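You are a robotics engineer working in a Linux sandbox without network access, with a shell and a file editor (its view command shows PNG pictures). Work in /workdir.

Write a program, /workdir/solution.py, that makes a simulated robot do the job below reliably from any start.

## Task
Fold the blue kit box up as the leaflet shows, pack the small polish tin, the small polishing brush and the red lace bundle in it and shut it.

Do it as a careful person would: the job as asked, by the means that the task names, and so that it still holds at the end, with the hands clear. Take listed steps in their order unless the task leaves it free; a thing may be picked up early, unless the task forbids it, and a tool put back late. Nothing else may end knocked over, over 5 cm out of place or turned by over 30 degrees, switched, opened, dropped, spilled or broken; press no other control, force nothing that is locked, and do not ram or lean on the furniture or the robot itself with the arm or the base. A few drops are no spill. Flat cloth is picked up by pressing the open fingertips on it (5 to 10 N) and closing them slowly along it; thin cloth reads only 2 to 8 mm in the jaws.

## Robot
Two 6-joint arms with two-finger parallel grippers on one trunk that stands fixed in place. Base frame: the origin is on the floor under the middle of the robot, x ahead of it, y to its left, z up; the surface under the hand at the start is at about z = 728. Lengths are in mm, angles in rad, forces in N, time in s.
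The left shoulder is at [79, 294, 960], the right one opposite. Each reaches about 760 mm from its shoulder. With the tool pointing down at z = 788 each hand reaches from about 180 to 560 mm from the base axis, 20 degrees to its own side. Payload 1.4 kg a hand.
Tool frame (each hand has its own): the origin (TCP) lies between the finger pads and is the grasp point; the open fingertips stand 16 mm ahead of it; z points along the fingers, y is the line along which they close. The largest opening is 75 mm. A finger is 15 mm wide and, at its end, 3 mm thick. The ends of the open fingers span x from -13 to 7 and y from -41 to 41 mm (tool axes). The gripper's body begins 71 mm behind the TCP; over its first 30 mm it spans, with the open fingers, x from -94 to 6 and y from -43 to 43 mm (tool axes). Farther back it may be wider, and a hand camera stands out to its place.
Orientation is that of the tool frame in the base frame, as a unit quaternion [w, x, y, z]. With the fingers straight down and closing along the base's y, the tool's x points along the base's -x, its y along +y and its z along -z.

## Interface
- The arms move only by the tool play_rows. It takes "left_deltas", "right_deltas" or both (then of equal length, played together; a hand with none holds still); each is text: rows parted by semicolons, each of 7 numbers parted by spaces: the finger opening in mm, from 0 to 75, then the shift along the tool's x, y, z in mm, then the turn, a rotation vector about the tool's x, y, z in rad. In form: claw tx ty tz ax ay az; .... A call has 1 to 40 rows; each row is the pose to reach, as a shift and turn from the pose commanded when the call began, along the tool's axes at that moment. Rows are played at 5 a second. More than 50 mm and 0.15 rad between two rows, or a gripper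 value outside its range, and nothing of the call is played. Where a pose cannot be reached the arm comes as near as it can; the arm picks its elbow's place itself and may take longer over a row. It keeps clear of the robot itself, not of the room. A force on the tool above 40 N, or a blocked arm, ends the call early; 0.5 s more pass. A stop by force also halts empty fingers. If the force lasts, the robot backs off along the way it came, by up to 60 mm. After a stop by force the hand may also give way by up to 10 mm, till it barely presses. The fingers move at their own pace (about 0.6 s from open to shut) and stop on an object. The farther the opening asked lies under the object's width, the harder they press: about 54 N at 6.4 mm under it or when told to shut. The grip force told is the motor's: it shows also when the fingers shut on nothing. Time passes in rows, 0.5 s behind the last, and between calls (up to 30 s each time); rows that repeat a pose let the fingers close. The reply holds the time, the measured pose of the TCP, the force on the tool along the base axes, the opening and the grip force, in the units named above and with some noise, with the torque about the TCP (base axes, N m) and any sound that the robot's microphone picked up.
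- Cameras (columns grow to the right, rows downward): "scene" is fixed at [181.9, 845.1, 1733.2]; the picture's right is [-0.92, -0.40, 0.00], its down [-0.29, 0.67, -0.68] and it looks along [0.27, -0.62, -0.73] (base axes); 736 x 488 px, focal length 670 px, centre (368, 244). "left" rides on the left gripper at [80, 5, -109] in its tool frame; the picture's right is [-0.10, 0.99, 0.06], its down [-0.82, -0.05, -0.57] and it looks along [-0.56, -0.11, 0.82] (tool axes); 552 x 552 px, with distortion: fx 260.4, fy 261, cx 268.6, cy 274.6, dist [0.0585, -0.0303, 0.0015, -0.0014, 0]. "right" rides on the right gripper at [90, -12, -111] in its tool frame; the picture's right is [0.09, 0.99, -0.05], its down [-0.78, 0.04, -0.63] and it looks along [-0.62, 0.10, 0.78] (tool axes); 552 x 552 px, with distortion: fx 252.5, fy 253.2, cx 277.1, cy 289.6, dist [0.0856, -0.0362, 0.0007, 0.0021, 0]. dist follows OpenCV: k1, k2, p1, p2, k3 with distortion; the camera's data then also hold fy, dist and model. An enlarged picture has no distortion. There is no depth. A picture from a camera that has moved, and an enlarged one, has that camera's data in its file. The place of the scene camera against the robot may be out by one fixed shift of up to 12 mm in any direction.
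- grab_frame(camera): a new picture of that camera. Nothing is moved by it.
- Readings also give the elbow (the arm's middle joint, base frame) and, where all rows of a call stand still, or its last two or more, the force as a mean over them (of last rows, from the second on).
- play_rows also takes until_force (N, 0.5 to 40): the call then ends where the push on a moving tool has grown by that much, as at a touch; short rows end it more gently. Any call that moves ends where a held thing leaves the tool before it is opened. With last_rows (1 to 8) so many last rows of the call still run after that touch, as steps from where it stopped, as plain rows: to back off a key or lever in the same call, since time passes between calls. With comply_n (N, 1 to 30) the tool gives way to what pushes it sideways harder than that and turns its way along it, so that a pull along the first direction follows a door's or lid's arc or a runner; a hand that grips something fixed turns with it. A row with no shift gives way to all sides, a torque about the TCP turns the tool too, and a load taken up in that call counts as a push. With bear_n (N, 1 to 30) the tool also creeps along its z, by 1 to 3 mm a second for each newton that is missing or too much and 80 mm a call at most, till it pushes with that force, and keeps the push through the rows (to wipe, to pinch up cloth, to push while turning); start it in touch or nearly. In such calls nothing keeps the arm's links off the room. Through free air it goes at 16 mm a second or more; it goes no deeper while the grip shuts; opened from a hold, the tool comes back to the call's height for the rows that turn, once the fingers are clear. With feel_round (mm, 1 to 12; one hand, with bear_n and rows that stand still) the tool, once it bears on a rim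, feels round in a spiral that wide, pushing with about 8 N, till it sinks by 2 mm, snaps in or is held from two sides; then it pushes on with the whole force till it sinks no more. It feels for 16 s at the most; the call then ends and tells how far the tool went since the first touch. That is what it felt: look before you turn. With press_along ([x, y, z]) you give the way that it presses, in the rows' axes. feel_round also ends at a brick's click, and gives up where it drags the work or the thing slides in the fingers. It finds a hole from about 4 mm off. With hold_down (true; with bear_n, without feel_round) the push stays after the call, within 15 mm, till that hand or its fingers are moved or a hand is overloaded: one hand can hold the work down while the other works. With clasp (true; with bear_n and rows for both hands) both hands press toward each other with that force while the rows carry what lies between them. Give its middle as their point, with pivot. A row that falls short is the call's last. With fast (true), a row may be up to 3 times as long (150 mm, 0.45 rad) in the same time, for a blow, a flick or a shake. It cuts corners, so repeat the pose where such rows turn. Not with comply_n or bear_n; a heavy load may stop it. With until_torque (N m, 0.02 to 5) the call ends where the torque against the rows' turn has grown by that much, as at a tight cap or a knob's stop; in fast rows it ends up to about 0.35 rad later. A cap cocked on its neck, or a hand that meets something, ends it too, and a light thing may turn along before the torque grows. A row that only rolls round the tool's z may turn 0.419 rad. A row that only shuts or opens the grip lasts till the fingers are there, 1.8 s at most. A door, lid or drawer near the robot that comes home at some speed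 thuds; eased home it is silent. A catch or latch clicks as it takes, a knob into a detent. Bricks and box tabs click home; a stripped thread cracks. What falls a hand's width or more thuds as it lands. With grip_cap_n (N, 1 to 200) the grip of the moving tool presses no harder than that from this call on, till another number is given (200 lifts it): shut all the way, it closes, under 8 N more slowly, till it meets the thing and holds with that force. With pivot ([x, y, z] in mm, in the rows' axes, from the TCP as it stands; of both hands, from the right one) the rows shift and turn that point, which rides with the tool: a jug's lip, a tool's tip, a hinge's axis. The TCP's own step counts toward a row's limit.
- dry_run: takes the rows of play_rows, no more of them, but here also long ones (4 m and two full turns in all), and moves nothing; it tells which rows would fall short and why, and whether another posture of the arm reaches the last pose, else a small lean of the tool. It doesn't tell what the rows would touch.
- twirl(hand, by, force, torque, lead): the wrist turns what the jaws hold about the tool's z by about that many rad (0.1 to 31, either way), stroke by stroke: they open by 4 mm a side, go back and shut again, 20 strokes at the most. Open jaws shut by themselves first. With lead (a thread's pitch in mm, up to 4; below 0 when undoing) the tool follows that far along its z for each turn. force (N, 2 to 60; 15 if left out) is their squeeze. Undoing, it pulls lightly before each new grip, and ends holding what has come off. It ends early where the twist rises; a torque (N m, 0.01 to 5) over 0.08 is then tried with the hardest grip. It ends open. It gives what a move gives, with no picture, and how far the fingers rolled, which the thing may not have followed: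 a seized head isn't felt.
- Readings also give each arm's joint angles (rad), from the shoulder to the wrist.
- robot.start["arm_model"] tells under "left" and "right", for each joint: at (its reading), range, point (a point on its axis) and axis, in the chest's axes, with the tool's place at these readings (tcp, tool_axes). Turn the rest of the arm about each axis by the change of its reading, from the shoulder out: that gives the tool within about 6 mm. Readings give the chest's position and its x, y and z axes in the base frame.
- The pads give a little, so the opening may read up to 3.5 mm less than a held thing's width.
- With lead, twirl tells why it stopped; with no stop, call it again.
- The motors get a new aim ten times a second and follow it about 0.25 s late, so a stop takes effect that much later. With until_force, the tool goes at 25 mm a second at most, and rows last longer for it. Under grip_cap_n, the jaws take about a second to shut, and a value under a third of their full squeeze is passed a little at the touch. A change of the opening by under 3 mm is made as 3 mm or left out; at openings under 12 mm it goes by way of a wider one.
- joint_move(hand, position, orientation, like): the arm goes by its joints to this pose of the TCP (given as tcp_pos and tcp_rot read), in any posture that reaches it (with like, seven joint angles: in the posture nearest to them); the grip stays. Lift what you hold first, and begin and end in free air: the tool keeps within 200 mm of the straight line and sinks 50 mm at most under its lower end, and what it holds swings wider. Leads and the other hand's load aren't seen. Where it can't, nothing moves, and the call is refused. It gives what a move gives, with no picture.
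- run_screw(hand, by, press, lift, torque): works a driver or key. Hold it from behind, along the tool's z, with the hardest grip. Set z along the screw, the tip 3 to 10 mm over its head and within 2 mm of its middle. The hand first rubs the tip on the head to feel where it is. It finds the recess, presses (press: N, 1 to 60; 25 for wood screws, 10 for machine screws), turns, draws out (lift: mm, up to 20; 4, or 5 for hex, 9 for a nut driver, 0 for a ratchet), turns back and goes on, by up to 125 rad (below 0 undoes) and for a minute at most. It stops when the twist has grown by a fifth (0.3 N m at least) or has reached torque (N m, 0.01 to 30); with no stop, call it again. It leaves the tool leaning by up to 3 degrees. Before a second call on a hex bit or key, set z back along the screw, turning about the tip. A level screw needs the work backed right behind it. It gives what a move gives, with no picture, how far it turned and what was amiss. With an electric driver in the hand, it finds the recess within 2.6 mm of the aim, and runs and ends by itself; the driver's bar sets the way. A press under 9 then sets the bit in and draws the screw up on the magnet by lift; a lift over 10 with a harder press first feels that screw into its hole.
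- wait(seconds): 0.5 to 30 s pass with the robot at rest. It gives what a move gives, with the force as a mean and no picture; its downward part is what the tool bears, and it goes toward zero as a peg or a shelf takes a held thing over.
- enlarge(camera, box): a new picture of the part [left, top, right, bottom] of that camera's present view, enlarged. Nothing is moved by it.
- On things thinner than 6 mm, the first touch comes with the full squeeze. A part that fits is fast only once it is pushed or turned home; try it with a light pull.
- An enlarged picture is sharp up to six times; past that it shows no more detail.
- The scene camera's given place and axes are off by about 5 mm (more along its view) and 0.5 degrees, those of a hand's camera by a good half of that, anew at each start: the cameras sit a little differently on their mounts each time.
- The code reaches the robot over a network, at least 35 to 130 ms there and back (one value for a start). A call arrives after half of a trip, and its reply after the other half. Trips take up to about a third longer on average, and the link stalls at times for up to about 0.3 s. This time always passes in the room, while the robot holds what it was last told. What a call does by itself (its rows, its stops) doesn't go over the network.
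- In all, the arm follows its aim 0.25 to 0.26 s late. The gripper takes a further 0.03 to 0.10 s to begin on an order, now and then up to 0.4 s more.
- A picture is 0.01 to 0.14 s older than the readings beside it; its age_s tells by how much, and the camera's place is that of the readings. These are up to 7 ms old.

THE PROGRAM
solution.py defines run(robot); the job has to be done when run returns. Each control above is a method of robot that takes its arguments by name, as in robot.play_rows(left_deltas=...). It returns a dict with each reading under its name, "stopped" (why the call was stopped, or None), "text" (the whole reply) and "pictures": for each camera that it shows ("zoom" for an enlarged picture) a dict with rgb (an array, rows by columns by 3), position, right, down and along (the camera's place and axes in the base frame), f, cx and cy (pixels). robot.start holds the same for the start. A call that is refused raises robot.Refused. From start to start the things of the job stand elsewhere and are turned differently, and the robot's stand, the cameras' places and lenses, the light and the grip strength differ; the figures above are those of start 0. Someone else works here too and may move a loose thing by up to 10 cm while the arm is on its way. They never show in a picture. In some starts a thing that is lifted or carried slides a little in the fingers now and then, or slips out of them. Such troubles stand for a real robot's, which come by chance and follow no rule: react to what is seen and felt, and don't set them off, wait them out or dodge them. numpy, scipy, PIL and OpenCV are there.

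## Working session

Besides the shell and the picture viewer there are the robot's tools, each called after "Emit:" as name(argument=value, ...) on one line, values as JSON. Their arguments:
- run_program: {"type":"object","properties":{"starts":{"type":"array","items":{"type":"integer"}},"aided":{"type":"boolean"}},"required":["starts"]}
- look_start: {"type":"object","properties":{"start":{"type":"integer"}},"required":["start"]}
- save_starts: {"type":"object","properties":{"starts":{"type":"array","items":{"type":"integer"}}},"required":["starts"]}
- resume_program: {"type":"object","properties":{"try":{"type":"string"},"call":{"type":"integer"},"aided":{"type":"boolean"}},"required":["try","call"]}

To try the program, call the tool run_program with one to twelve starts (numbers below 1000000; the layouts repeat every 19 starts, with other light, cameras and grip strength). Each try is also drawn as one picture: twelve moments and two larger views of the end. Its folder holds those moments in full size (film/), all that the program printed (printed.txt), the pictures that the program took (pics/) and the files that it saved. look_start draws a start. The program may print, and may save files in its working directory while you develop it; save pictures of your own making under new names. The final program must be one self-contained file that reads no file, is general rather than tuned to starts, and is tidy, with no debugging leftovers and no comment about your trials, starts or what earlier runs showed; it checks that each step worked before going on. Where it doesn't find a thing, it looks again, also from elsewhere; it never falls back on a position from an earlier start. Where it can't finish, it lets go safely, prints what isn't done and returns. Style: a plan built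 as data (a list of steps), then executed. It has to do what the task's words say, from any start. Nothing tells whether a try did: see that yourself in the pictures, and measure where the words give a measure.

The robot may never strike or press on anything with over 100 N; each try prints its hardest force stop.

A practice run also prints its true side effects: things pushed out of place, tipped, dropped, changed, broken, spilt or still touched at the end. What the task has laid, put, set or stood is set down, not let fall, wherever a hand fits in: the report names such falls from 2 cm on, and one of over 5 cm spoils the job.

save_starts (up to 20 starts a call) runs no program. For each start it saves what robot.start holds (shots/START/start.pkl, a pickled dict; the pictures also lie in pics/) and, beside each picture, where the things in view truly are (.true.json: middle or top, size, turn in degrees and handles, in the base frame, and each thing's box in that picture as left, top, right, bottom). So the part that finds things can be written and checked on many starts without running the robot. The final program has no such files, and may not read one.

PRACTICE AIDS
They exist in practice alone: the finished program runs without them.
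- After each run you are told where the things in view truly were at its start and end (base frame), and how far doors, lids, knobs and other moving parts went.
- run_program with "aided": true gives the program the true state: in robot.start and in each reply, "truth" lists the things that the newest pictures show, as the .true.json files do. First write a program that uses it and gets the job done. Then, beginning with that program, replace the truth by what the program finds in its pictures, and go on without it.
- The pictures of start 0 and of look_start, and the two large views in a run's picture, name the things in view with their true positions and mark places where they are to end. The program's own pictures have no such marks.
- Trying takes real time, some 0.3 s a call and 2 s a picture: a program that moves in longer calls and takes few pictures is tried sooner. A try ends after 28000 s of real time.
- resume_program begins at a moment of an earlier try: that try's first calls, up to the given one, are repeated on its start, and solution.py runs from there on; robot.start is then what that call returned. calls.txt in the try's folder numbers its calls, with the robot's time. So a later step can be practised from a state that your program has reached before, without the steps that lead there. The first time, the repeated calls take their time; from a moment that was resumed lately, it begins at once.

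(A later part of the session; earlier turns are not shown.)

Emit:
run_program(starts=[9,12], aided=true)

```text
start 9: the program ran to its end; ended at 813 s after 377 calls; force stops 0; side effects: none; picture: runs/054_start9/film.png
truly, at the start (base frame, mm): blue kit box middle [394.0, -9.0, 735.0], turned -107.0 degrees; small polish tin middle [369.0, 278.0, 743.0], turned -141.0 degrees; blue kit box inside top [396.0, -10.0, 737.0], turned -107.0 degrees; small polishing brush middle [382.0, -306.0, 745.0], turned -98.0 degrees; red lace bundle middle [341.0, 197.0, 743.0], turned -164.0 degrees; blue kit box right front ear middle [272.0, -97.0, 735.0], turned to -0.0 degrees (shut 90.0, open 0.0); blue kit box right side middle [360.0, -123.0, 735.0], turned to 0.0 degrees (shut 90.0, open 0.0); blue kit box left front ear middle [340.0, 131.0, 735.0], turned to -0.0 degrees (shut 90.0, open 0.0); blue kit box left side middle [428.0, 105.0, 735.0], turned to 0.0 degrees (shut 90.0, open 0.0); blue kit box front wall middle [309.0, 16.0, 735.0], turned to -0.0 degrees (shut 90.0, open 0.0); blue kit box wall top middle [284.0, 24.0, 735.0], turned to -0.0 degrees (shut 90.0, open 0.0); blue kit box right back ear middle [445.0, -149.0, 735.0], turned to 0.0 degrees (shut 90.0, open 0.0); blue kit box inner wall middle [259.0, 31.0, 735.0], turned to -0.0 degrees (shut 90.0, open 0.0); blue kit box back wall middle [480.0, -35.0, 735.0], turned to -0.0 degrees (shut 90.0, open 0.0); blue kit box left back ear middle [513.0, 79.0, 735.0], turned to 0.0 degrees (shut 90.0, open 0.0); blue kit box right lid wing middle [531.0, -164.0, 735.0], turned to 0.0 degrees (shut 90.0, open 0.0)
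truly, at the end (base frame, mm): blue kit box middle [407.0, 8.0, 735.0], turned -91.0 degrees; blue kit box right lid wing middle [409.0, -83.0, 765.0], turned to 94.8 degrees (shut 90.0, open 0.0); blue kit box left lid wing middle [412.0, 100.0, 765.0], turned to 89.2 degrees (shut 90.0, open 0.0); blue kit box right side middle [405.0, -89.0, 758.0], turned to 89.0 degrees (shut 90.0, open 0.0); blue kit box left side middle [409.0, 105.0, 758.0], turned to 89.0 degrees (shut 90.0, open 0.0); blue kit box right front ear middle [342.0, -59.0, 759.0], turned to 89.6 degrees (shut 90.0, open 0.0); blue kit box left front ear middle [345.0, 78.0, 759.0], turned to 89.6 degrees (shut 90.0, open 0.0); blue kit box lid middle [414.0, 8.0, 782.0], turned to 91.0 degrees (shut 90.0, open 0.0); blue kit box wall top middle [344.0, 9.0, 781.0], turned to 82.9 degrees (shut 90.0, open 0.0); blue kit box lid flap middle [351.0, 9.0, 764.0], turned to 88.6 degrees (shut 90.0, open 0.0); blue kit box inner wall middle [347.0, 9.0, 759.0], turned to 96.2 degrees (shut 90.0, open 0.0); blue kit box front wall middle [340.0, 10.0, 758.0], turned to 89.4 degrees (shut 90.0, open 0.0); blue kit box back wall middle [474.0, 7.0, 758.0], turned to 88.0 degrees (shut 90.0, open 0.0); shaped foam pad middle [498.0, -370.0, 739.0], turned 7.0 degrees; small white sole middle [510.0, -527.0, 739.0], turned 21.0 degrees
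truly, parts that move: blue kit box right front ear turns from 90 (shut) to 0 (open) degrees: -0 at the start, -28.1 to 151.5 on the way, 89.6 at the end; blue kit box right side turns from 90 (shut) to 0 (open) degrees: 0 at the start, 0 to 146.7 on the way, 89 at the end; blue kit box left front ear turns from 90 (shut) to 0 (open) degrees: -0 at the start, -29.7 to 151.4 on the way, 89.6 at the end; blue kit box left side turns from 90 (shut) to 0 (open) degrees: 0 at the start, 0 to 147.1 on the way, 89 at the end; blue kit box front wall turns from 90 (shut) to 0 (open) degrees: -0 at the start, -0 to 90.8 on the way, 89.4 at the end; blue kit box wall top turns from 90 (shut) to 0 (open) degrees: -0 at the start, -0 to 97.7 on the way, 82.9 at the end; blue kit box right back ear turns from 90 (shut) to 0 (open) degrees: 0 at the start, -28 to 155.6 on the way, 89.4 at the end; blue kit box inner wall turns from 90 (shut) to 0 (open) degrees: -0 at the start, -0 to 110.1 on the way, 96.2 at the end

start 12: the program ran to its end; ended at 172 s after 68 calls; force stops 0; side effects: none; picture: runs/054_start12/film.png
truly, at the start (base frame, mm): blue kit box middle [472.0, 213.0, 732.0], turned 98.0 degrees; small polish tin middle [265.0, 370.0, 740.0], turned 9.0 degrees; blue kit box inside top [470.0, 212.0, 733.0], turned 98.0 degrees; small polishing brush middle [424.0, -132.0, 741.0], turned 9.0 degrees; red lace bundle middle [535.0, 427.0, 739.0], turned -36.0 degrees; blue kit box right lid wing middle [283.0, 296.0, 732.0], turned to 0.0 degrees (shut 90.0, open 0.0); blue kit box left lid wing middle [313.0, 81.0, 732.0], turned to 0.0 degrees (shut 90.0, open 0.0); blue kit box right back ear middle [368.0, 318.0, 732.0],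 turned to 0.0 degrees (shut 90.0, open 0.0); blue kit box left back ear middle [401.0, 83.0, 732.0], turned to 0.0 degrees (shut 90.0, open 0.0); blue kit box lid flap middle [222.0, 178.0, 732.0], turned to 0.0 degrees (shut 90.0, open 0.0); blue kit box lid middle [301.0, 189.0, 732.0], turned to -0.0 degrees (shut 90.0, open 0.0); blue kit box right side middle [456.0, 331.0, 732.0], turned to 0.0 degrees (shut 90.0, open 0.0); blue kit box back wall middle [384.0, 200.0, 732.0], turned to -0.0 degrees (shut 90.0, open 0.0); blue kit box left side middle [489.0, 95.0, 732.0], turned to 0.0 degrees (shut 90.0, open 0.0); blue kit box right front ear middle [547.0, 343.0, 732.0], turned to -0.0 degrees (shut 90.0, open 0.0); blue kit box front wall middle [561.0, 225.0, 732.0], turned to -0.0 degrees (shut 90.0, open 0.0)
truly, at the end (base frame, mm): blue kit box middle [437.0, 164.0, 732.0], turned -179.0 degrees; small polish tin middle [265.0, 370.0, 740.0], turned 9.0 degrees; blue kit box inside top [437.0, 163.0, 734.0], turned -179.0 degrees; small polishing brush middle [332.0, -248.0, 741.0], turned 128.0 degrees; red lace bundle middle [535.0, 427.0, 739.0], turned -36.0 degrees; blue kit box lid middle [440.0, -9.0, 732.0], turned to 0.0 degrees (shut 90.0, open 0.0); blue kit box back wall middle [438.0, 75.0, 732.0], turned to -0.0 degrees (shut 90.0, open 0.0); blue kit box front wall middle [435.0, 253.0, 732.0], turned to 0.0 degrees (shut 90.0, open 0.0); blue kit box left lid wing middle [548.0, -10.0, 732.0], turned to 0.1 degrees (shut 90.0, open 0.0); blue kit box right side middle [318.0, 162.0, 732.0], turned to 0.0 degrees (shut 90.0, open 0.0); blue kit box left back ear middle [557.0, 78.0, 732.0], turned to 0.0 degrees (shut 90.0, open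 0.0); blue kit box wall top middle [435.0, 279.0, 732.0], turned to 0.0 degrees (shut 90.0, open 0.0); blue kit box right front ear middle [316.0, 254.0, 732.0], turned to 0.0 degrees (shut 90.0, open 0.0); blue kit box inner wall middle [434.0, 305.0, 732.0], turned to 0.0 degrees (shut 90.0, open 0.0); blue kit box lid flap middle [441.0, -89.0, 732.0], turned to 0.0 degrees (shut 90.0, open 0.0); blue kit box right back ear middle [319.0, 74.0, 732.0], turned to 0.0 degrees (shut 90.0, open 0.0)
truly, parts that move: blue kit box right lid wing turns from 90 (shut) to 0 (open) degrees: 0 at the start, 0 to 0.1 on the way, 0.1 at the end; blue kit box left lid wing turns from 90 (shut) to 0 (open) degrees: 0 at the start, 0 to 0.1 on the way, 0.1 at the end; blue kit box right back ear turns from 90 (shut) to 0 (open) degrees: 0 at the start, 0 to 0 on the way, 0 at the end; blue kit box left back ear turns from 90 (shut) to 0 (open) degrees: 0 at the start, 0 to 0 on the way, 0 at the end; blue kit box lid flap turns from 90 (shut) to 0 (open) degrees: 0 at the start, 0 to 0 on the way, 0 at the end; blue kit box lid turns from 90 (shut) to 0 (open) degrees: -0 at the start, -0 to -0 on the way, 0 at the end; blue kit box right side turns from 90 (shut) to 0 (open) degrees: 0 at the start, 0 to 0 on the way, 0 at the end; blue kit box back wall turns from 90 (shut) to 0 (open) degrees: -0 at the start, -0 to -0 on the way, -0 at the end
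bring the flat box in front of the robot: the flat box does not follow the hands
Not done: bring the flat box in front of the robot; gauge the hands against the box; fold the right side up; fold the left side up; fold the right front ear in; fold the right back ear in; fold the left front ear in; fold the left back ear in; loosen the back wall; move the tray to where the front wall can be worked; loosen the front wall; roll the front wall over and lock it; move the tray to where the lid can be worked; loosen the lid wings; fold the right lid wing in; fold the left lid wing in; raise the back wall and fold the flap in; pack the polish tin; pack the polishing brush; pack the lace bundle; shut the lid
```

```bash
cd /workdir; ls runs | tail -3
```

```text
053_start9
054_start12
054_start9
```

```bash
cd /workdir; ls; ls runs | tail -8; wc -l src/*.py dev/*.py
```

```text
dev
pics
runs
shots
solution.py
src
start0
051_start117
051_start129
051_start130
051_start97
052_start9
053_start9
054_start12
054_start9
   315 src/a_core.py
   140 src/b_box.py
   274 src/c_view.py
   159 src/d_things.py
   147 src/e_job.py
    93 src/f_carry.py
   143 src/g_prepare.py
   220 src/h_fold.py
    63 src/i_shut.py
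    51 src/z_plan.py
   271 dev/core.py
    23 dev/e1.py
    22 dev/fake.py
    78 dev/flat.py
   103 dev/hook.py
   205 dev/k.py
    18 dev/kin0.py
     5 dev/last.py
    62 dev/lib.py
    64 dev/lib0.py
    12 dev/mk.py
     9 dev/mk_old.py
    47 dev/mv1.py
    12 dev/t1.py
    22 dev/t10.py
    11 dev/t2.py
    14 dev/t3.py
     9 dev/t4.py
    19 dev/t5.py
    13 dev/t6.py
    34 dev/t7.py
    16 dev/t8.py
    14 dev/t9.py
    25 dev/util.py
    76 dev/vis0.py
    85 dev/x0.py
   130 dev/x1.py
    91 dev/x2.py
    19 dev/x3.py
  3114 total
```

```bash
cd /workdir; cat src/a_core.py src/b_box.py
```

```text
"""Folds a flat mailer box, packs three shoe-care things in it and shuts it."""
from dataclasses import dataclass, field, replace
from itertools import product

import cv2
import numpy as np
from scipy.linalg import block_diag
from scipy.spatial.transform import Rotation

LEFT, RIGHT = HANDS = ('left', 'right')
OTHER = {LEFT: RIGHT, RIGHT: LEFT}
SIDE = {LEFT: 1.0, RIGHT: -1.0}
X, Y, Z = np.eye(3)


class Failed(Exception):
    """A step did not have the effect that it should have."""


# ---------------------------------------------------------------- geometry

def vec(*values):
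    return np.array(values, float)


def unit(v):
    return np.asarray(v, float) / np.linalg.norm(v)


def exp(turn):
    return cv2.Rodrigues(np.asarray(turn, float))[0]


def log(matrix):
    return Rotation.from_matrix(matrix).as_rotvec()


def rot(axis, degrees):
    return exp(unit(axis) * np.radians(degrees))


def wrap(degrees):
    return (degrees + 180) % 360 - 180


def limit(v, size):
    return v * min(1.0, size / (np.linalg.norm(v) + 1e-9))


# -------------------------------------------------------------------- arms

TIP = 16.0                                  # from the TCP to the fingertips
WRIST_TO_TIP = vec(44, 0, 166.3 + TIP)
DOWN = np.diag([-1.0, 1.0, -1.0])
STIFFNESS = vec(80, 80, 80, 10, 10, 10) * 1e3               # N mm / rad
FRICTION = vec([6.5, 21, 10, 13, 10, 11], [5.5, 21, 17, 13, 11, 11]) * 1e-3
JOINT_LOW = vec(-2.0, -1.5, 0.38, -1.53, -1.53, -2.05)
JOINT_HIGH = vec(2.0, 2.0, 3.04, 1.53, 1.53, 2.05)

# What parts the readings from the true pose, and the spread of each part.
OFFSET, LASH, SAG, GAIN, MOUNT, LENS = (slice(i, i + 6) for i in range(0, 36, 6))
ERROR_SPREAD = np.r_[[.03] * 6, [.001] * 6, .002, .002, .002, .015, .015, .02, [.012] * 6,
                     8, 8, 8, .008, .008, .008, 2.5, 2.5, 2.5, .005, .005, .005]
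ERROR_MEAN = np.r_[[0] * 6, -.0026, -.001, 0, -.0005, -.001, -.001, [0] * 24]


@dataclass
class Goal:
    """Where the point between the fingertips is to be, and what it is to press with."""
    tip: np.ndarray
    axes: np.ndarray
    gap: float
    force: np.ndarray = field(default_factory=lambda: np.zeros(3))

    @property
    def tcp(self):
        return self.tip - TIP * self.axes[:, 2]

    def steps_to(self, other, step, turn):
        return 1 + int(max(np.linalg.norm(other.tip - self.tip) / step, np.linalg.norm(other.force - self.force) / 2,
                           np.linalg.norm(log(self.axes.T @ other.axes)) / turn))

    def towards(self, other, share):
        return Goal(self.tip + (other.tip - self.tip) * share,
                    self.axes @ exp(log(self.axes.T @ other.axes) * share), other.gap,
                    self.force + (other.force - self.force) * share)

    def shifted(self, by=0):
        return replace(self, tip=self.tip + by, force=np.zeros(3))

    def drawn_back(self, by):
        return self.shifted(-by * self.axes[:, 2])

    def raised_to(self, level):
        return self.shifted(Z * max(0, level - self.tip[2]))


class Arm:
    """One arm's kinematics, its calibration and what it was last told."""

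    def __init__(self, name, reply):
        self.name, self.side = name, SIDE[name]
        self.foot = vec(60, 300 * self.side, 960)
        self.error = ERROR_MEAN.copy()
        self.friction = FRICTION.copy()
        self.sense = np.zeros(6)
        self.read(reply)
        self.command = Goal(*self.forward(self.joints), self.gap)
        self.goal = Goal(*self.pose(), float(np.clip(self.gap, 0, 75)))

    def read(self, reply):
        q, s = reply[self.name + '_joint angles'], self.side
        self.joints = vec(-s * q[0], q[1], q[3], q[4], s * (q[5] - np.pi / 2), s * q[6])
        self.gap = reply[self.name + '_opening']

    def chain(self, q):
        """A point on each joint's axis, the axes, and the pose of the fingertips."""
        swing = exp(Z * q[0])
        shoulder = self.foot + swing @ vec(20, 0, 0)
        elbow = shoulder + swing @ exp(Y * q[1]) @ vec(0, 0, 264)
        cuff = elbow + swing @ exp(Y * (q[1] + q[2] - np.pi / 2)) @ vec(245, 0, 60)
        pitch = swing @ exp(Y * (q[1] + q[2] + q[3] - np.pi))
        wrist = cuff - 74 * pitch[:, 2]
        axes = pitch @ exp(X * q[4]) @ exp(Z * q[5]) @ DOWN
        return (np.array([self.foot, shoulder, elbow, cuff, wrist, wrist]),
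                np.array([Z, swing[:, 1], swing[:, 1], swing[:, 1], pitch[:, 0], -axes[:, 2]]),
                wrist + axes @ WRIST_TO_TIP, axes)

    def forward(self, q):
        return self.chain(q)[2:]

    def inverse(self, tip, axes):
        wrist = tip - axes @ WRIST_TO_TIP - self.foot
        swing = np.arctan2(wrist[1], wrist[0])
        back = exp(-Z * swing)
        m = back @ axes @ DOWN
        pitch = np.arctan2(m[0, 2], m[2, 2])
        x, _, z = back @ wrist + exp(Y * pitch) @ vec(0, 0, 74) - vec(20, 0, 0)
        upper, fore = 264, np.hypot(245, 60)
        bend = np.arccos(np.clip((x * x + z * z - upper ** 2 - fore ** 2) / (2 * upper * fore), -1, 1))
        lift = np.arctan2(x, z) - np.arctan2(fore * np.sin(bend), upper + fore * np.cos(bend))
        elbow = bend + np.arctan2(60, 245)
        return vec(swing, lift, elbow, pitch + np.pi - lift - elbow,
                   -np.arcsin(np.clip(m[1, 2], -1, 1)), np.arctan2(m[1, 0], m[1, 1]))

    def jacobian(self, q):
        points, directions, tip, _ = self.chain(q)
        return np.cross(directions, tip - points).T

    def causes(self, q, sense):
        """What each joint's misreading grows with: nothing, direction, load and angle."""
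        p, directions, _, axes = self.chain(q)
        masses = [(1, 1.47, (p[1] + p[2]) / 2), (2, .98, (p[2] + p[3]) / 2), (3, .47, p[4]),
                  (4, .4, p[4]), (5, .7, p[4] + axes @ vec(10, 0, 85))]
        load = sum((np.cross(at - p, -.00981 * kg * Z) * directions).sum(1) * (np.arange(6) <= link)
                   for link, kg, at in masses)
        return np.array([np.ones(6), sense, load, q - vec(-.6 * self.side, .6, 1.6, .5, 0, 0)])

    def misreading(self, q, sense):
        return (self.causes(q, sense) * self.error[:24].reshape(4, 6)).sum(0)

    def pose(self, q=None, sense=None):
        """The true pose of the fingertips at these readings (the latest, if none are given)."""
        q, sense = (self.joints, self.sense) if q is None else (q, sense)
        tip, axes = self.forward(q + self.misreading(q, sense))
        shift, turn = self.error[MOUNT][:3], exp(self.error[MOUNT][3:])
        return self.foot + shift + turn @ (tip - self.foot), turn @ axes

    def sensitivity(self, q, sense, point):
        """How a point on the hand shifts and turns with each of the errors."""
        points, directions, _, axes = self.chain(q)
        joints, one, none = np.c_[np.cross(directions, point - points), directions].T, np.eye(3), np.zeros((3, 3))
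        return np.hstack([joints * cause for cause in self.causes(q, sense)]
                         + [np.block([[one, np.cross(one, point - self.foot).T, axes, none], [none, one, none, axes]])])

    def solve(self, goal):
        """The readings at which the fingertips truly are at the goal."""
        shift, turn = self.error[MOUNT][:3], exp(self.error[MOUNT][3:])
        q = self.inverse(self.foot + turn.T @ (goal.tip - self.foot - shift), turn.T @ goal.axes)
        return q - self.misreading(q - self.error[OFFSET], self.sense)

    def strain(self, goal):
        """0 where the goal is reached with ease; grows as joints near their ends or the hand the robot's body."""
        q = self.solve(goal)
        return (100 * np.maximum(np.maximum(q - JOINT_HIGH, JOINT_LOW - q) + (0, 0, .15, .06, .06, .06), 0).sum()
                + max(12 - body_clearance(self.balls(goal)), 0))

    def eased(self, goal):
        """The goal, with the hand leaning back as far as the wrist needs it to."""
        for _ in range(12):
            q = self.solve(goal)
            if q[3] < JOINT_HIGH[3] - .05 and q[2] > JOINT_LOW[2] + .1:
                break
            goal = replace(goal, axes=rot(exp(Z * q[0]) @ Y, -3) @ goal.axes)
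        return goal

    def lacking(self):
        """The force that would take the fingertips the rest of the way to their goal."""
        j = self.jacobian(self.joints)
        return np.linalg.solve(j / STIFFNESS @ j.T, self.goal.tip - self.pose()[0])

    def orders(self, goals):
        """Poses to command so that the soft, sticking joints follow the goals."""
        last, out = self.solve(self.goal), []
        for goal in goals:
            q = self.solve(goal)
            self.sense = np.clip(self.sense + (q - last) / .002, -1, 1)
            last = q = self.solve(goal)
            lead = (self.friction[0] * (1 + self.sense) - self.friction[1] * (1 - self.sense)) / 2
            order = q + lead + goal.force @ self.jacobian(q) / STIFFNESS
            out.append(Goal(*self.forward(np.clip(order, JOINT_LOW, JOINT_HIGH)), goal.gap))
        return out

    def rows(self, orders):
        origin, axes = self.command.tcp, self.command.axes
        return ';'.join(' '.join(f'{v:.5f}' for v in (order.gap, *(order.tcp - origin) @ axes, *log(axes.T @ order.axes)))
                        for order in orders)

    def learn_friction(self):
        """After a free move: how far each joint came to rest short of its order."""
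        short = (self.inverse(self.command.tip, self.command.axes) - self.joints) * self.sense
        for j in np.flatnonzero(np.abs(self.sense) == 1):
            way = int(self.sense[j] < 0)
            self.friction[way, j] += .3 * np.clip(short[j] - self.friction[way, j], -.006, .006)

    def balls(self, goal):
        """Spheres (x, y, z, radius) that cover the hand and the forearm."""
        half = goal.gap / 2
        local = [(-44, 0, -131, 35), (-44, 0, -181, 36), (20, 0, -124, 12), (55, 0, -131, 12), (90, 0, -134, 24)]
        for s in (1, -1):
            local += [(-3, s * (half + 2), -8, 8), (-12, s * (half + 4), -31, 14), (-25, s * (half + 4), -61, 22),
                      (-80, s * (half + 6), -76, 14), (-15, s * 30, -91, 25), (-70, s * 30, -91, 25)]
        local = np.array(local)
        p, directions = self.chain(self.inverse(goal.tip, goal.axes))[:2]
        links = [p[4] + 60 * directions[4], (p[3] + p[4]) / 2, *np.linspace(p[3], p[2], 7)]
        return np.r_[np.c_[local[:, :3] @ goal.axes.T + goal.tip, local[:, 3]], np.c_[links, [36] * 9]]


def body_clearance(balls):
    """The room between spheres and the plate that the arms stand on."""
    ahead, off = balls[:, 0] - 170, np.maximum(792 - balls[:, 2], balls[:, 2] - 864)
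    return (np.hypot(np.maximum(ahead, 0), np.maximum(off, 0)) - balls[:, 3]).min()


def clearance(a, b):
    return (np.linalg.norm(a[:, None, :3] - b[None, :, :3], axis=2) - a[:, None, 3] - b[None, :, 3]).min()


def subdivide(starts, paths, step, turn):
    """Cuts the hands' paths into short steps, as many for one hand as for the other."""
    fine = {hand: [starts[hand]] for hand in paths}
    for i in range(max(map(len, paths.values()))):
        legs = {hand: (fine[hand][-1], path[min(i, len(path) - 1)]) for hand, path in paths.items()}
        count = max(a.steps_to(b, step, turn) for a, b in legs.values())
        for hand, (a, b) in legs.items():
            fine[hand] += [a.towards(b, (k + 1) / count) for k in range(count)]
    return {hand: path[1:] for hand, path in fine.items()}


class Rig:
    """Moves both arms in true base-frame coordinates."""

    def __init__(self, robot):
        self.robot = robot
        self.arms = {hand: Arm(hand, robot.start) for hand in HANDS}
        self.clicks = 0

    def read(self, reply):
        for arm in self.arms.values():
            arm.read(reply)
        self.clicks += reply['text'].count('click')
        return reply

    def wait(self, seconds):
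        self.read(self.robot.wait(seconds=seconds))

    def move(self, paths, step=20, turn=.08, hold=1):
        """Takes each hand through its list of goals; the hands keep in step."""
        orders = {}
        for hand, path in subdivide({hand: arm.goal for hand, arm in self.arms.items()}, paths, step, turn).items():
            orders[hand] = self.arms[hand].orders(path)
            orders[hand] += orders[hand][-1:] * hold
            self.arms[hand].goal = path[-1]
        rows = subdivide({hand: arm.command for hand, arm in self.arms.items()}, orders, 46, .145)
        for first in range(0, max(map(len, rows.values())), 40):
            self.play({hand: rows[hand][first:first + 40] for hand in rows})

    def play(self, rows):
        reply = self.read(self.robot.play_rows(**{hand + '_deltas': self.arms[hand].rows(rows[hand]) for hand in rows}))
        short = [line for line in reply['text'].splitlines() if 'out of reach' in line]
        for hand, path in rows.items():
            arm = self.arms[hand]
            arm.command = path[-1]
            if reply['stopped'] or any(line.startswith(hand) for line in short):
                arm.command = Goal(*arm.forward(arm.joints), arm.goal.gap)
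                arm.goal = Goal(*arm.pose(), arm.goal.gap)
        if reply['stopped'] or short:
            raise Failed(f'a move was cut short ({reply["stopped"] or short[0]})')

    def travel(self, goals, level, hold=2):
        """Takes the hands up to a level, across with the wrists turning the way they can, and down to the goals."""
        paths = {}
        for hand, goal in goals.items():
            arm = self.arms[hand]
            start, end = (arm.eased(g.raised_to(level)) for g in (arm.goal, goal))
            postures = np.linspace(arm.inverse(start.tip, start.axes), arm.inverse(end.tip, end.axes), 4)
            paths[hand] = [arm.eased(Goal(tip, arm.forward(q)[1], gap)) for tip, q, gap in
                           zip(np.linspace(start.tip, end.tip, 4), postures, [start.gap] + [end.gap] * 3)] + [goal]
        self.move(paths, step=28, turn=.12, hold=hold)

    def realign(self, hand):
        """After a stop the commanded pose is known only roughly; a joint move sets it afresh."""
        order = self.arms[hand].command
        self.read(self.robot.joint_move(hand=hand, position=order.tcp.tolist(),
                                        orientation=np.roll(Rotation.from_matrix(order.axes).as_quat(), 1).tolist()))


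# ----------------------------------------------------------- the box's shape
#
# Box frame: the origin is on the table under the middle of the floor, X runs along
# the front wall to the right, Y from the front wall to the lid, and Z is up.

CARD = 3.0
BLANK_MIDDLE = vec(0, 54, 0)


def flipped(outline):
    return [(-x, y) for x, y in reversed(outline)]


def symmetric(half):
    return half + flipped(half)


def cut_blank():
    """For each panel: the panel it hangs on, a point on the crease, its axis, and the convex outline."""
    panels = {
        'floor': (None, (0, 0), X, symmetric([(96.5, -66.5), (96.5, 66.5)])),
        'front wall': ('floor', (0, -66.5), -X, symmetric([(98, -111.5), (98, -66.5)])),
        'wall top': ('front wall', (0, -111.5), -X, symmetric([(94, -118.5), (94, -111.5)])),
        'inner wall': ('wall top', (0, -118.5), -X, symmetric([(90.3, -160.6), (94, -118.5)])),
        'back wall': ('floor', (0, 66.5), X, symmetric([(96.5, 66.5), (96.5, 111.5)])),
        'lid': ('back wall', (0, 111.5), X, symmetric([(92.3, 111.5), (92.3, 234.5)])),
        'flap': ('lid', (0, 234.5), X, symmetric([(87, 234.5), (76, 270.8)]))}
    for hand, drawn in (RIGHT, list), (LEFT, flipped):
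        s, side = -SIDE[hand], hand + ' side'
        panels.update({
            side: ('floor', (96.5 * s, 0), -s * Y, drawn([(96.5, -63.5), (141.5, -63.5), (141.5, 63.5), (96.5, 63.5)])),
            hand + ' front ear': (side, (0, -63.2), -X, drawn(
                [(99.6, -121.3), (129.5, -121.3), (139.7, -102), (139.7, -63.2), (99.6, -63.2)])),
            hand + ' back ear': (side, (0, 63.2), X, drawn(
                [(99.6, 63.2), (139.7, 63.2), (139.7, 96), (129.5, 115.3), (99.6, 115.3)])),
            hand + ' wing': ('lid', (92.3 * s, 0), -s * Y, drawn(
                [(92.3, 118), (98, 119.5), (104, 123), (110, 128.5), (116, 136), (129, 159), (129, 213.5),
                 (92.3, 227.5)])),
            hand + ' tab': ('inner wall', (0, -160.6), -X, drawn([(36, -160.6), (38, -163.6), (68, -163.6), (70, -160.6)]))})
    return panels


class Panel:
    """One rigid piece of the blank, with points spread along the rims of its two faces."""

    def __init__(self, parent, point, axis, outline):
        self.parent, self.point, self.axis = parent, vec(*point, CARD / 2), axis
        corners = np.c_[outline, np.zeros(len(outline))]
        runs = np.roll(corners, -1, 0) - corners
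        self.corners = np.r_[corners, corners + CARD * Z]
        self.normals = np.array([np.cross(unit(run), Z) for run in runs])
        self.bounds = (self.normals * corners).sum(1)
        rim = [(corner + run * (k + .5) / count + z * Z, unit(run))
               for corner, run in zip(corners, runs) for count in [int(np.linalg.norm(run) / 5)]
               for k in range(count) for z in (0, CARD)]
        self.rim, self.tangents = map(np.array, zip(*rim))

    def covers(self, points):
        return (points @ self.normals.T <= self.bounds).all(-1)


PANELS = {name: Panel(*data) for name, data in cut_blank().items()}
CREASES = [name for name in PANELS if name != 'floor' and not name.endswith('tab')]
ON_CREASE = {name: np.any([other.covers(panel.rim + .5 * np.cross(panel.tangents, Z)) for key, other in PANELS.items()
                           if key == panel.parent or other.parent == name], 0) for name, panel in PANELS.items()}


def lineage(name):
    """The creases that move a panel."""
    return [] if name == 'floor' else lineage(PANELS[name].parent) + [name]


class Box:
    """Where the box stands and how far each crease is folded, in degrees."""

    def __init__(self, origin, yaw, angles=None):
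        self.origin, self.yaw = np.array(origin, float), yaw
        self.angles = dict(angles or dict.fromkeys(CREASES, 0.0))

    @property
    def axes(self):
        return rot(Z, self.yaw)

    @property
    def middle(self):
        return self.origin + self.axes @ BLANK_MIDDLE

    def spread(self, points):
        """Points on the table, from the box frame to the base frame."""
        return points @ self.axes[:2, :2].T + self.origin[:2]

    def is_near(self, other, shift, turn):
        return np.linalg.norm((self.origin - other.origin)[:2]) < shift and abs(wrap(self.yaw - other.yaw)) < turn

    def with_middle(self, middle, yaw):
        return Box(middle - rot(Z, yaw) @ BLANK_MIDDLE, wrap(yaw), self.angles)

    def frames(self):
        """For each panel the turn and the shift that take it from the drawing to the base frame."""
        frames = {None: (self.axes, self.origin)}
        for name, panel in PANELS.items():
            turn, shift = frames[panel.parent]
            fold = rot(panel.axis, self.angles.get(name, 0))
            frames[name] = turn @ fold, shift + turn @ (panel.point - fold @ panel.point)
        del frames[None]
        return frames

    def solids(self):
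        return [PANELS[name].corners @ turn.T + shift for name, (turn, shift) in self.frames().items()]

    def cast(self, eye, targets):
        """How far toward each target the card is first met (1 is there), and whether on a blue face."""
        nearest, blue = np.full(targets.shape[:-1], np.inf), np.zeros(targets.shape[:-1], bool)
        for name, (turn, shift) in self.frames().items():
            start, rays = (eye - shift) @ turn, (targets - eye) @ turn
            for z in (0, CARD):
                far = (z - start[2]) / (rays[..., 2] + 1e-12)
                hit = PANELS[name].covers(start + rays * far[..., None]) & (far > 0) & (far < nearest)
                nearest[hit], blue[hit] = far[hit], (z > 0) == (start[2] > 0)
        return nearest, blue

    def edges(self, view, names=PANELS):
        """Where a view should show blue end: points, the way out of the blue in the picture, and panels."""
        frames, eye = self.frames(), view.camera()[0]
        points = np.concatenate([PANELS[n].rim @ frames[n][0].T + frames[n][1] for n in names])
        tangents = np.concatenate([PANELS[n].tangents @ frames[n][0].T for n in names])
        creased = np.concatenate([ON_CREASE[n] for n in names])
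        owners = np.concatenate([[n] * len(PANELS[n].rim) for n in names])
        across = np.cross(tangents, points - eye)
        across *= (np.linalg.norm(points - eye, axis=1) / np.linalg.norm(across, axis=1) / view.focal[0])[:, None]
        nearest, blue = self.cast(eye, points + vec(-2.2, -.7, 0, .7, 2.2)[:, None, None] * across)
        blue |= creased & (np.abs(nearest - 1) < .02)
        bare = np.where(creased, np.isinf(nearest), ~blue)
        sign = (blue[:2].all(0) & bare[3:].all(0)) * 1.0 - (blue[3:].all(0) & bare[:2].all(0))
        pixels = view.project(points)
        keep = (sign != 0) & (nearest[2] > .99) & (sample(view.free, pixels) > .99)
        out = (view.project(points + sign[:, None] * across) - pixels)[keep]
        return points[keep], out / np.linalg.norm(out, axis=1)[:, None], owners[keep]
```

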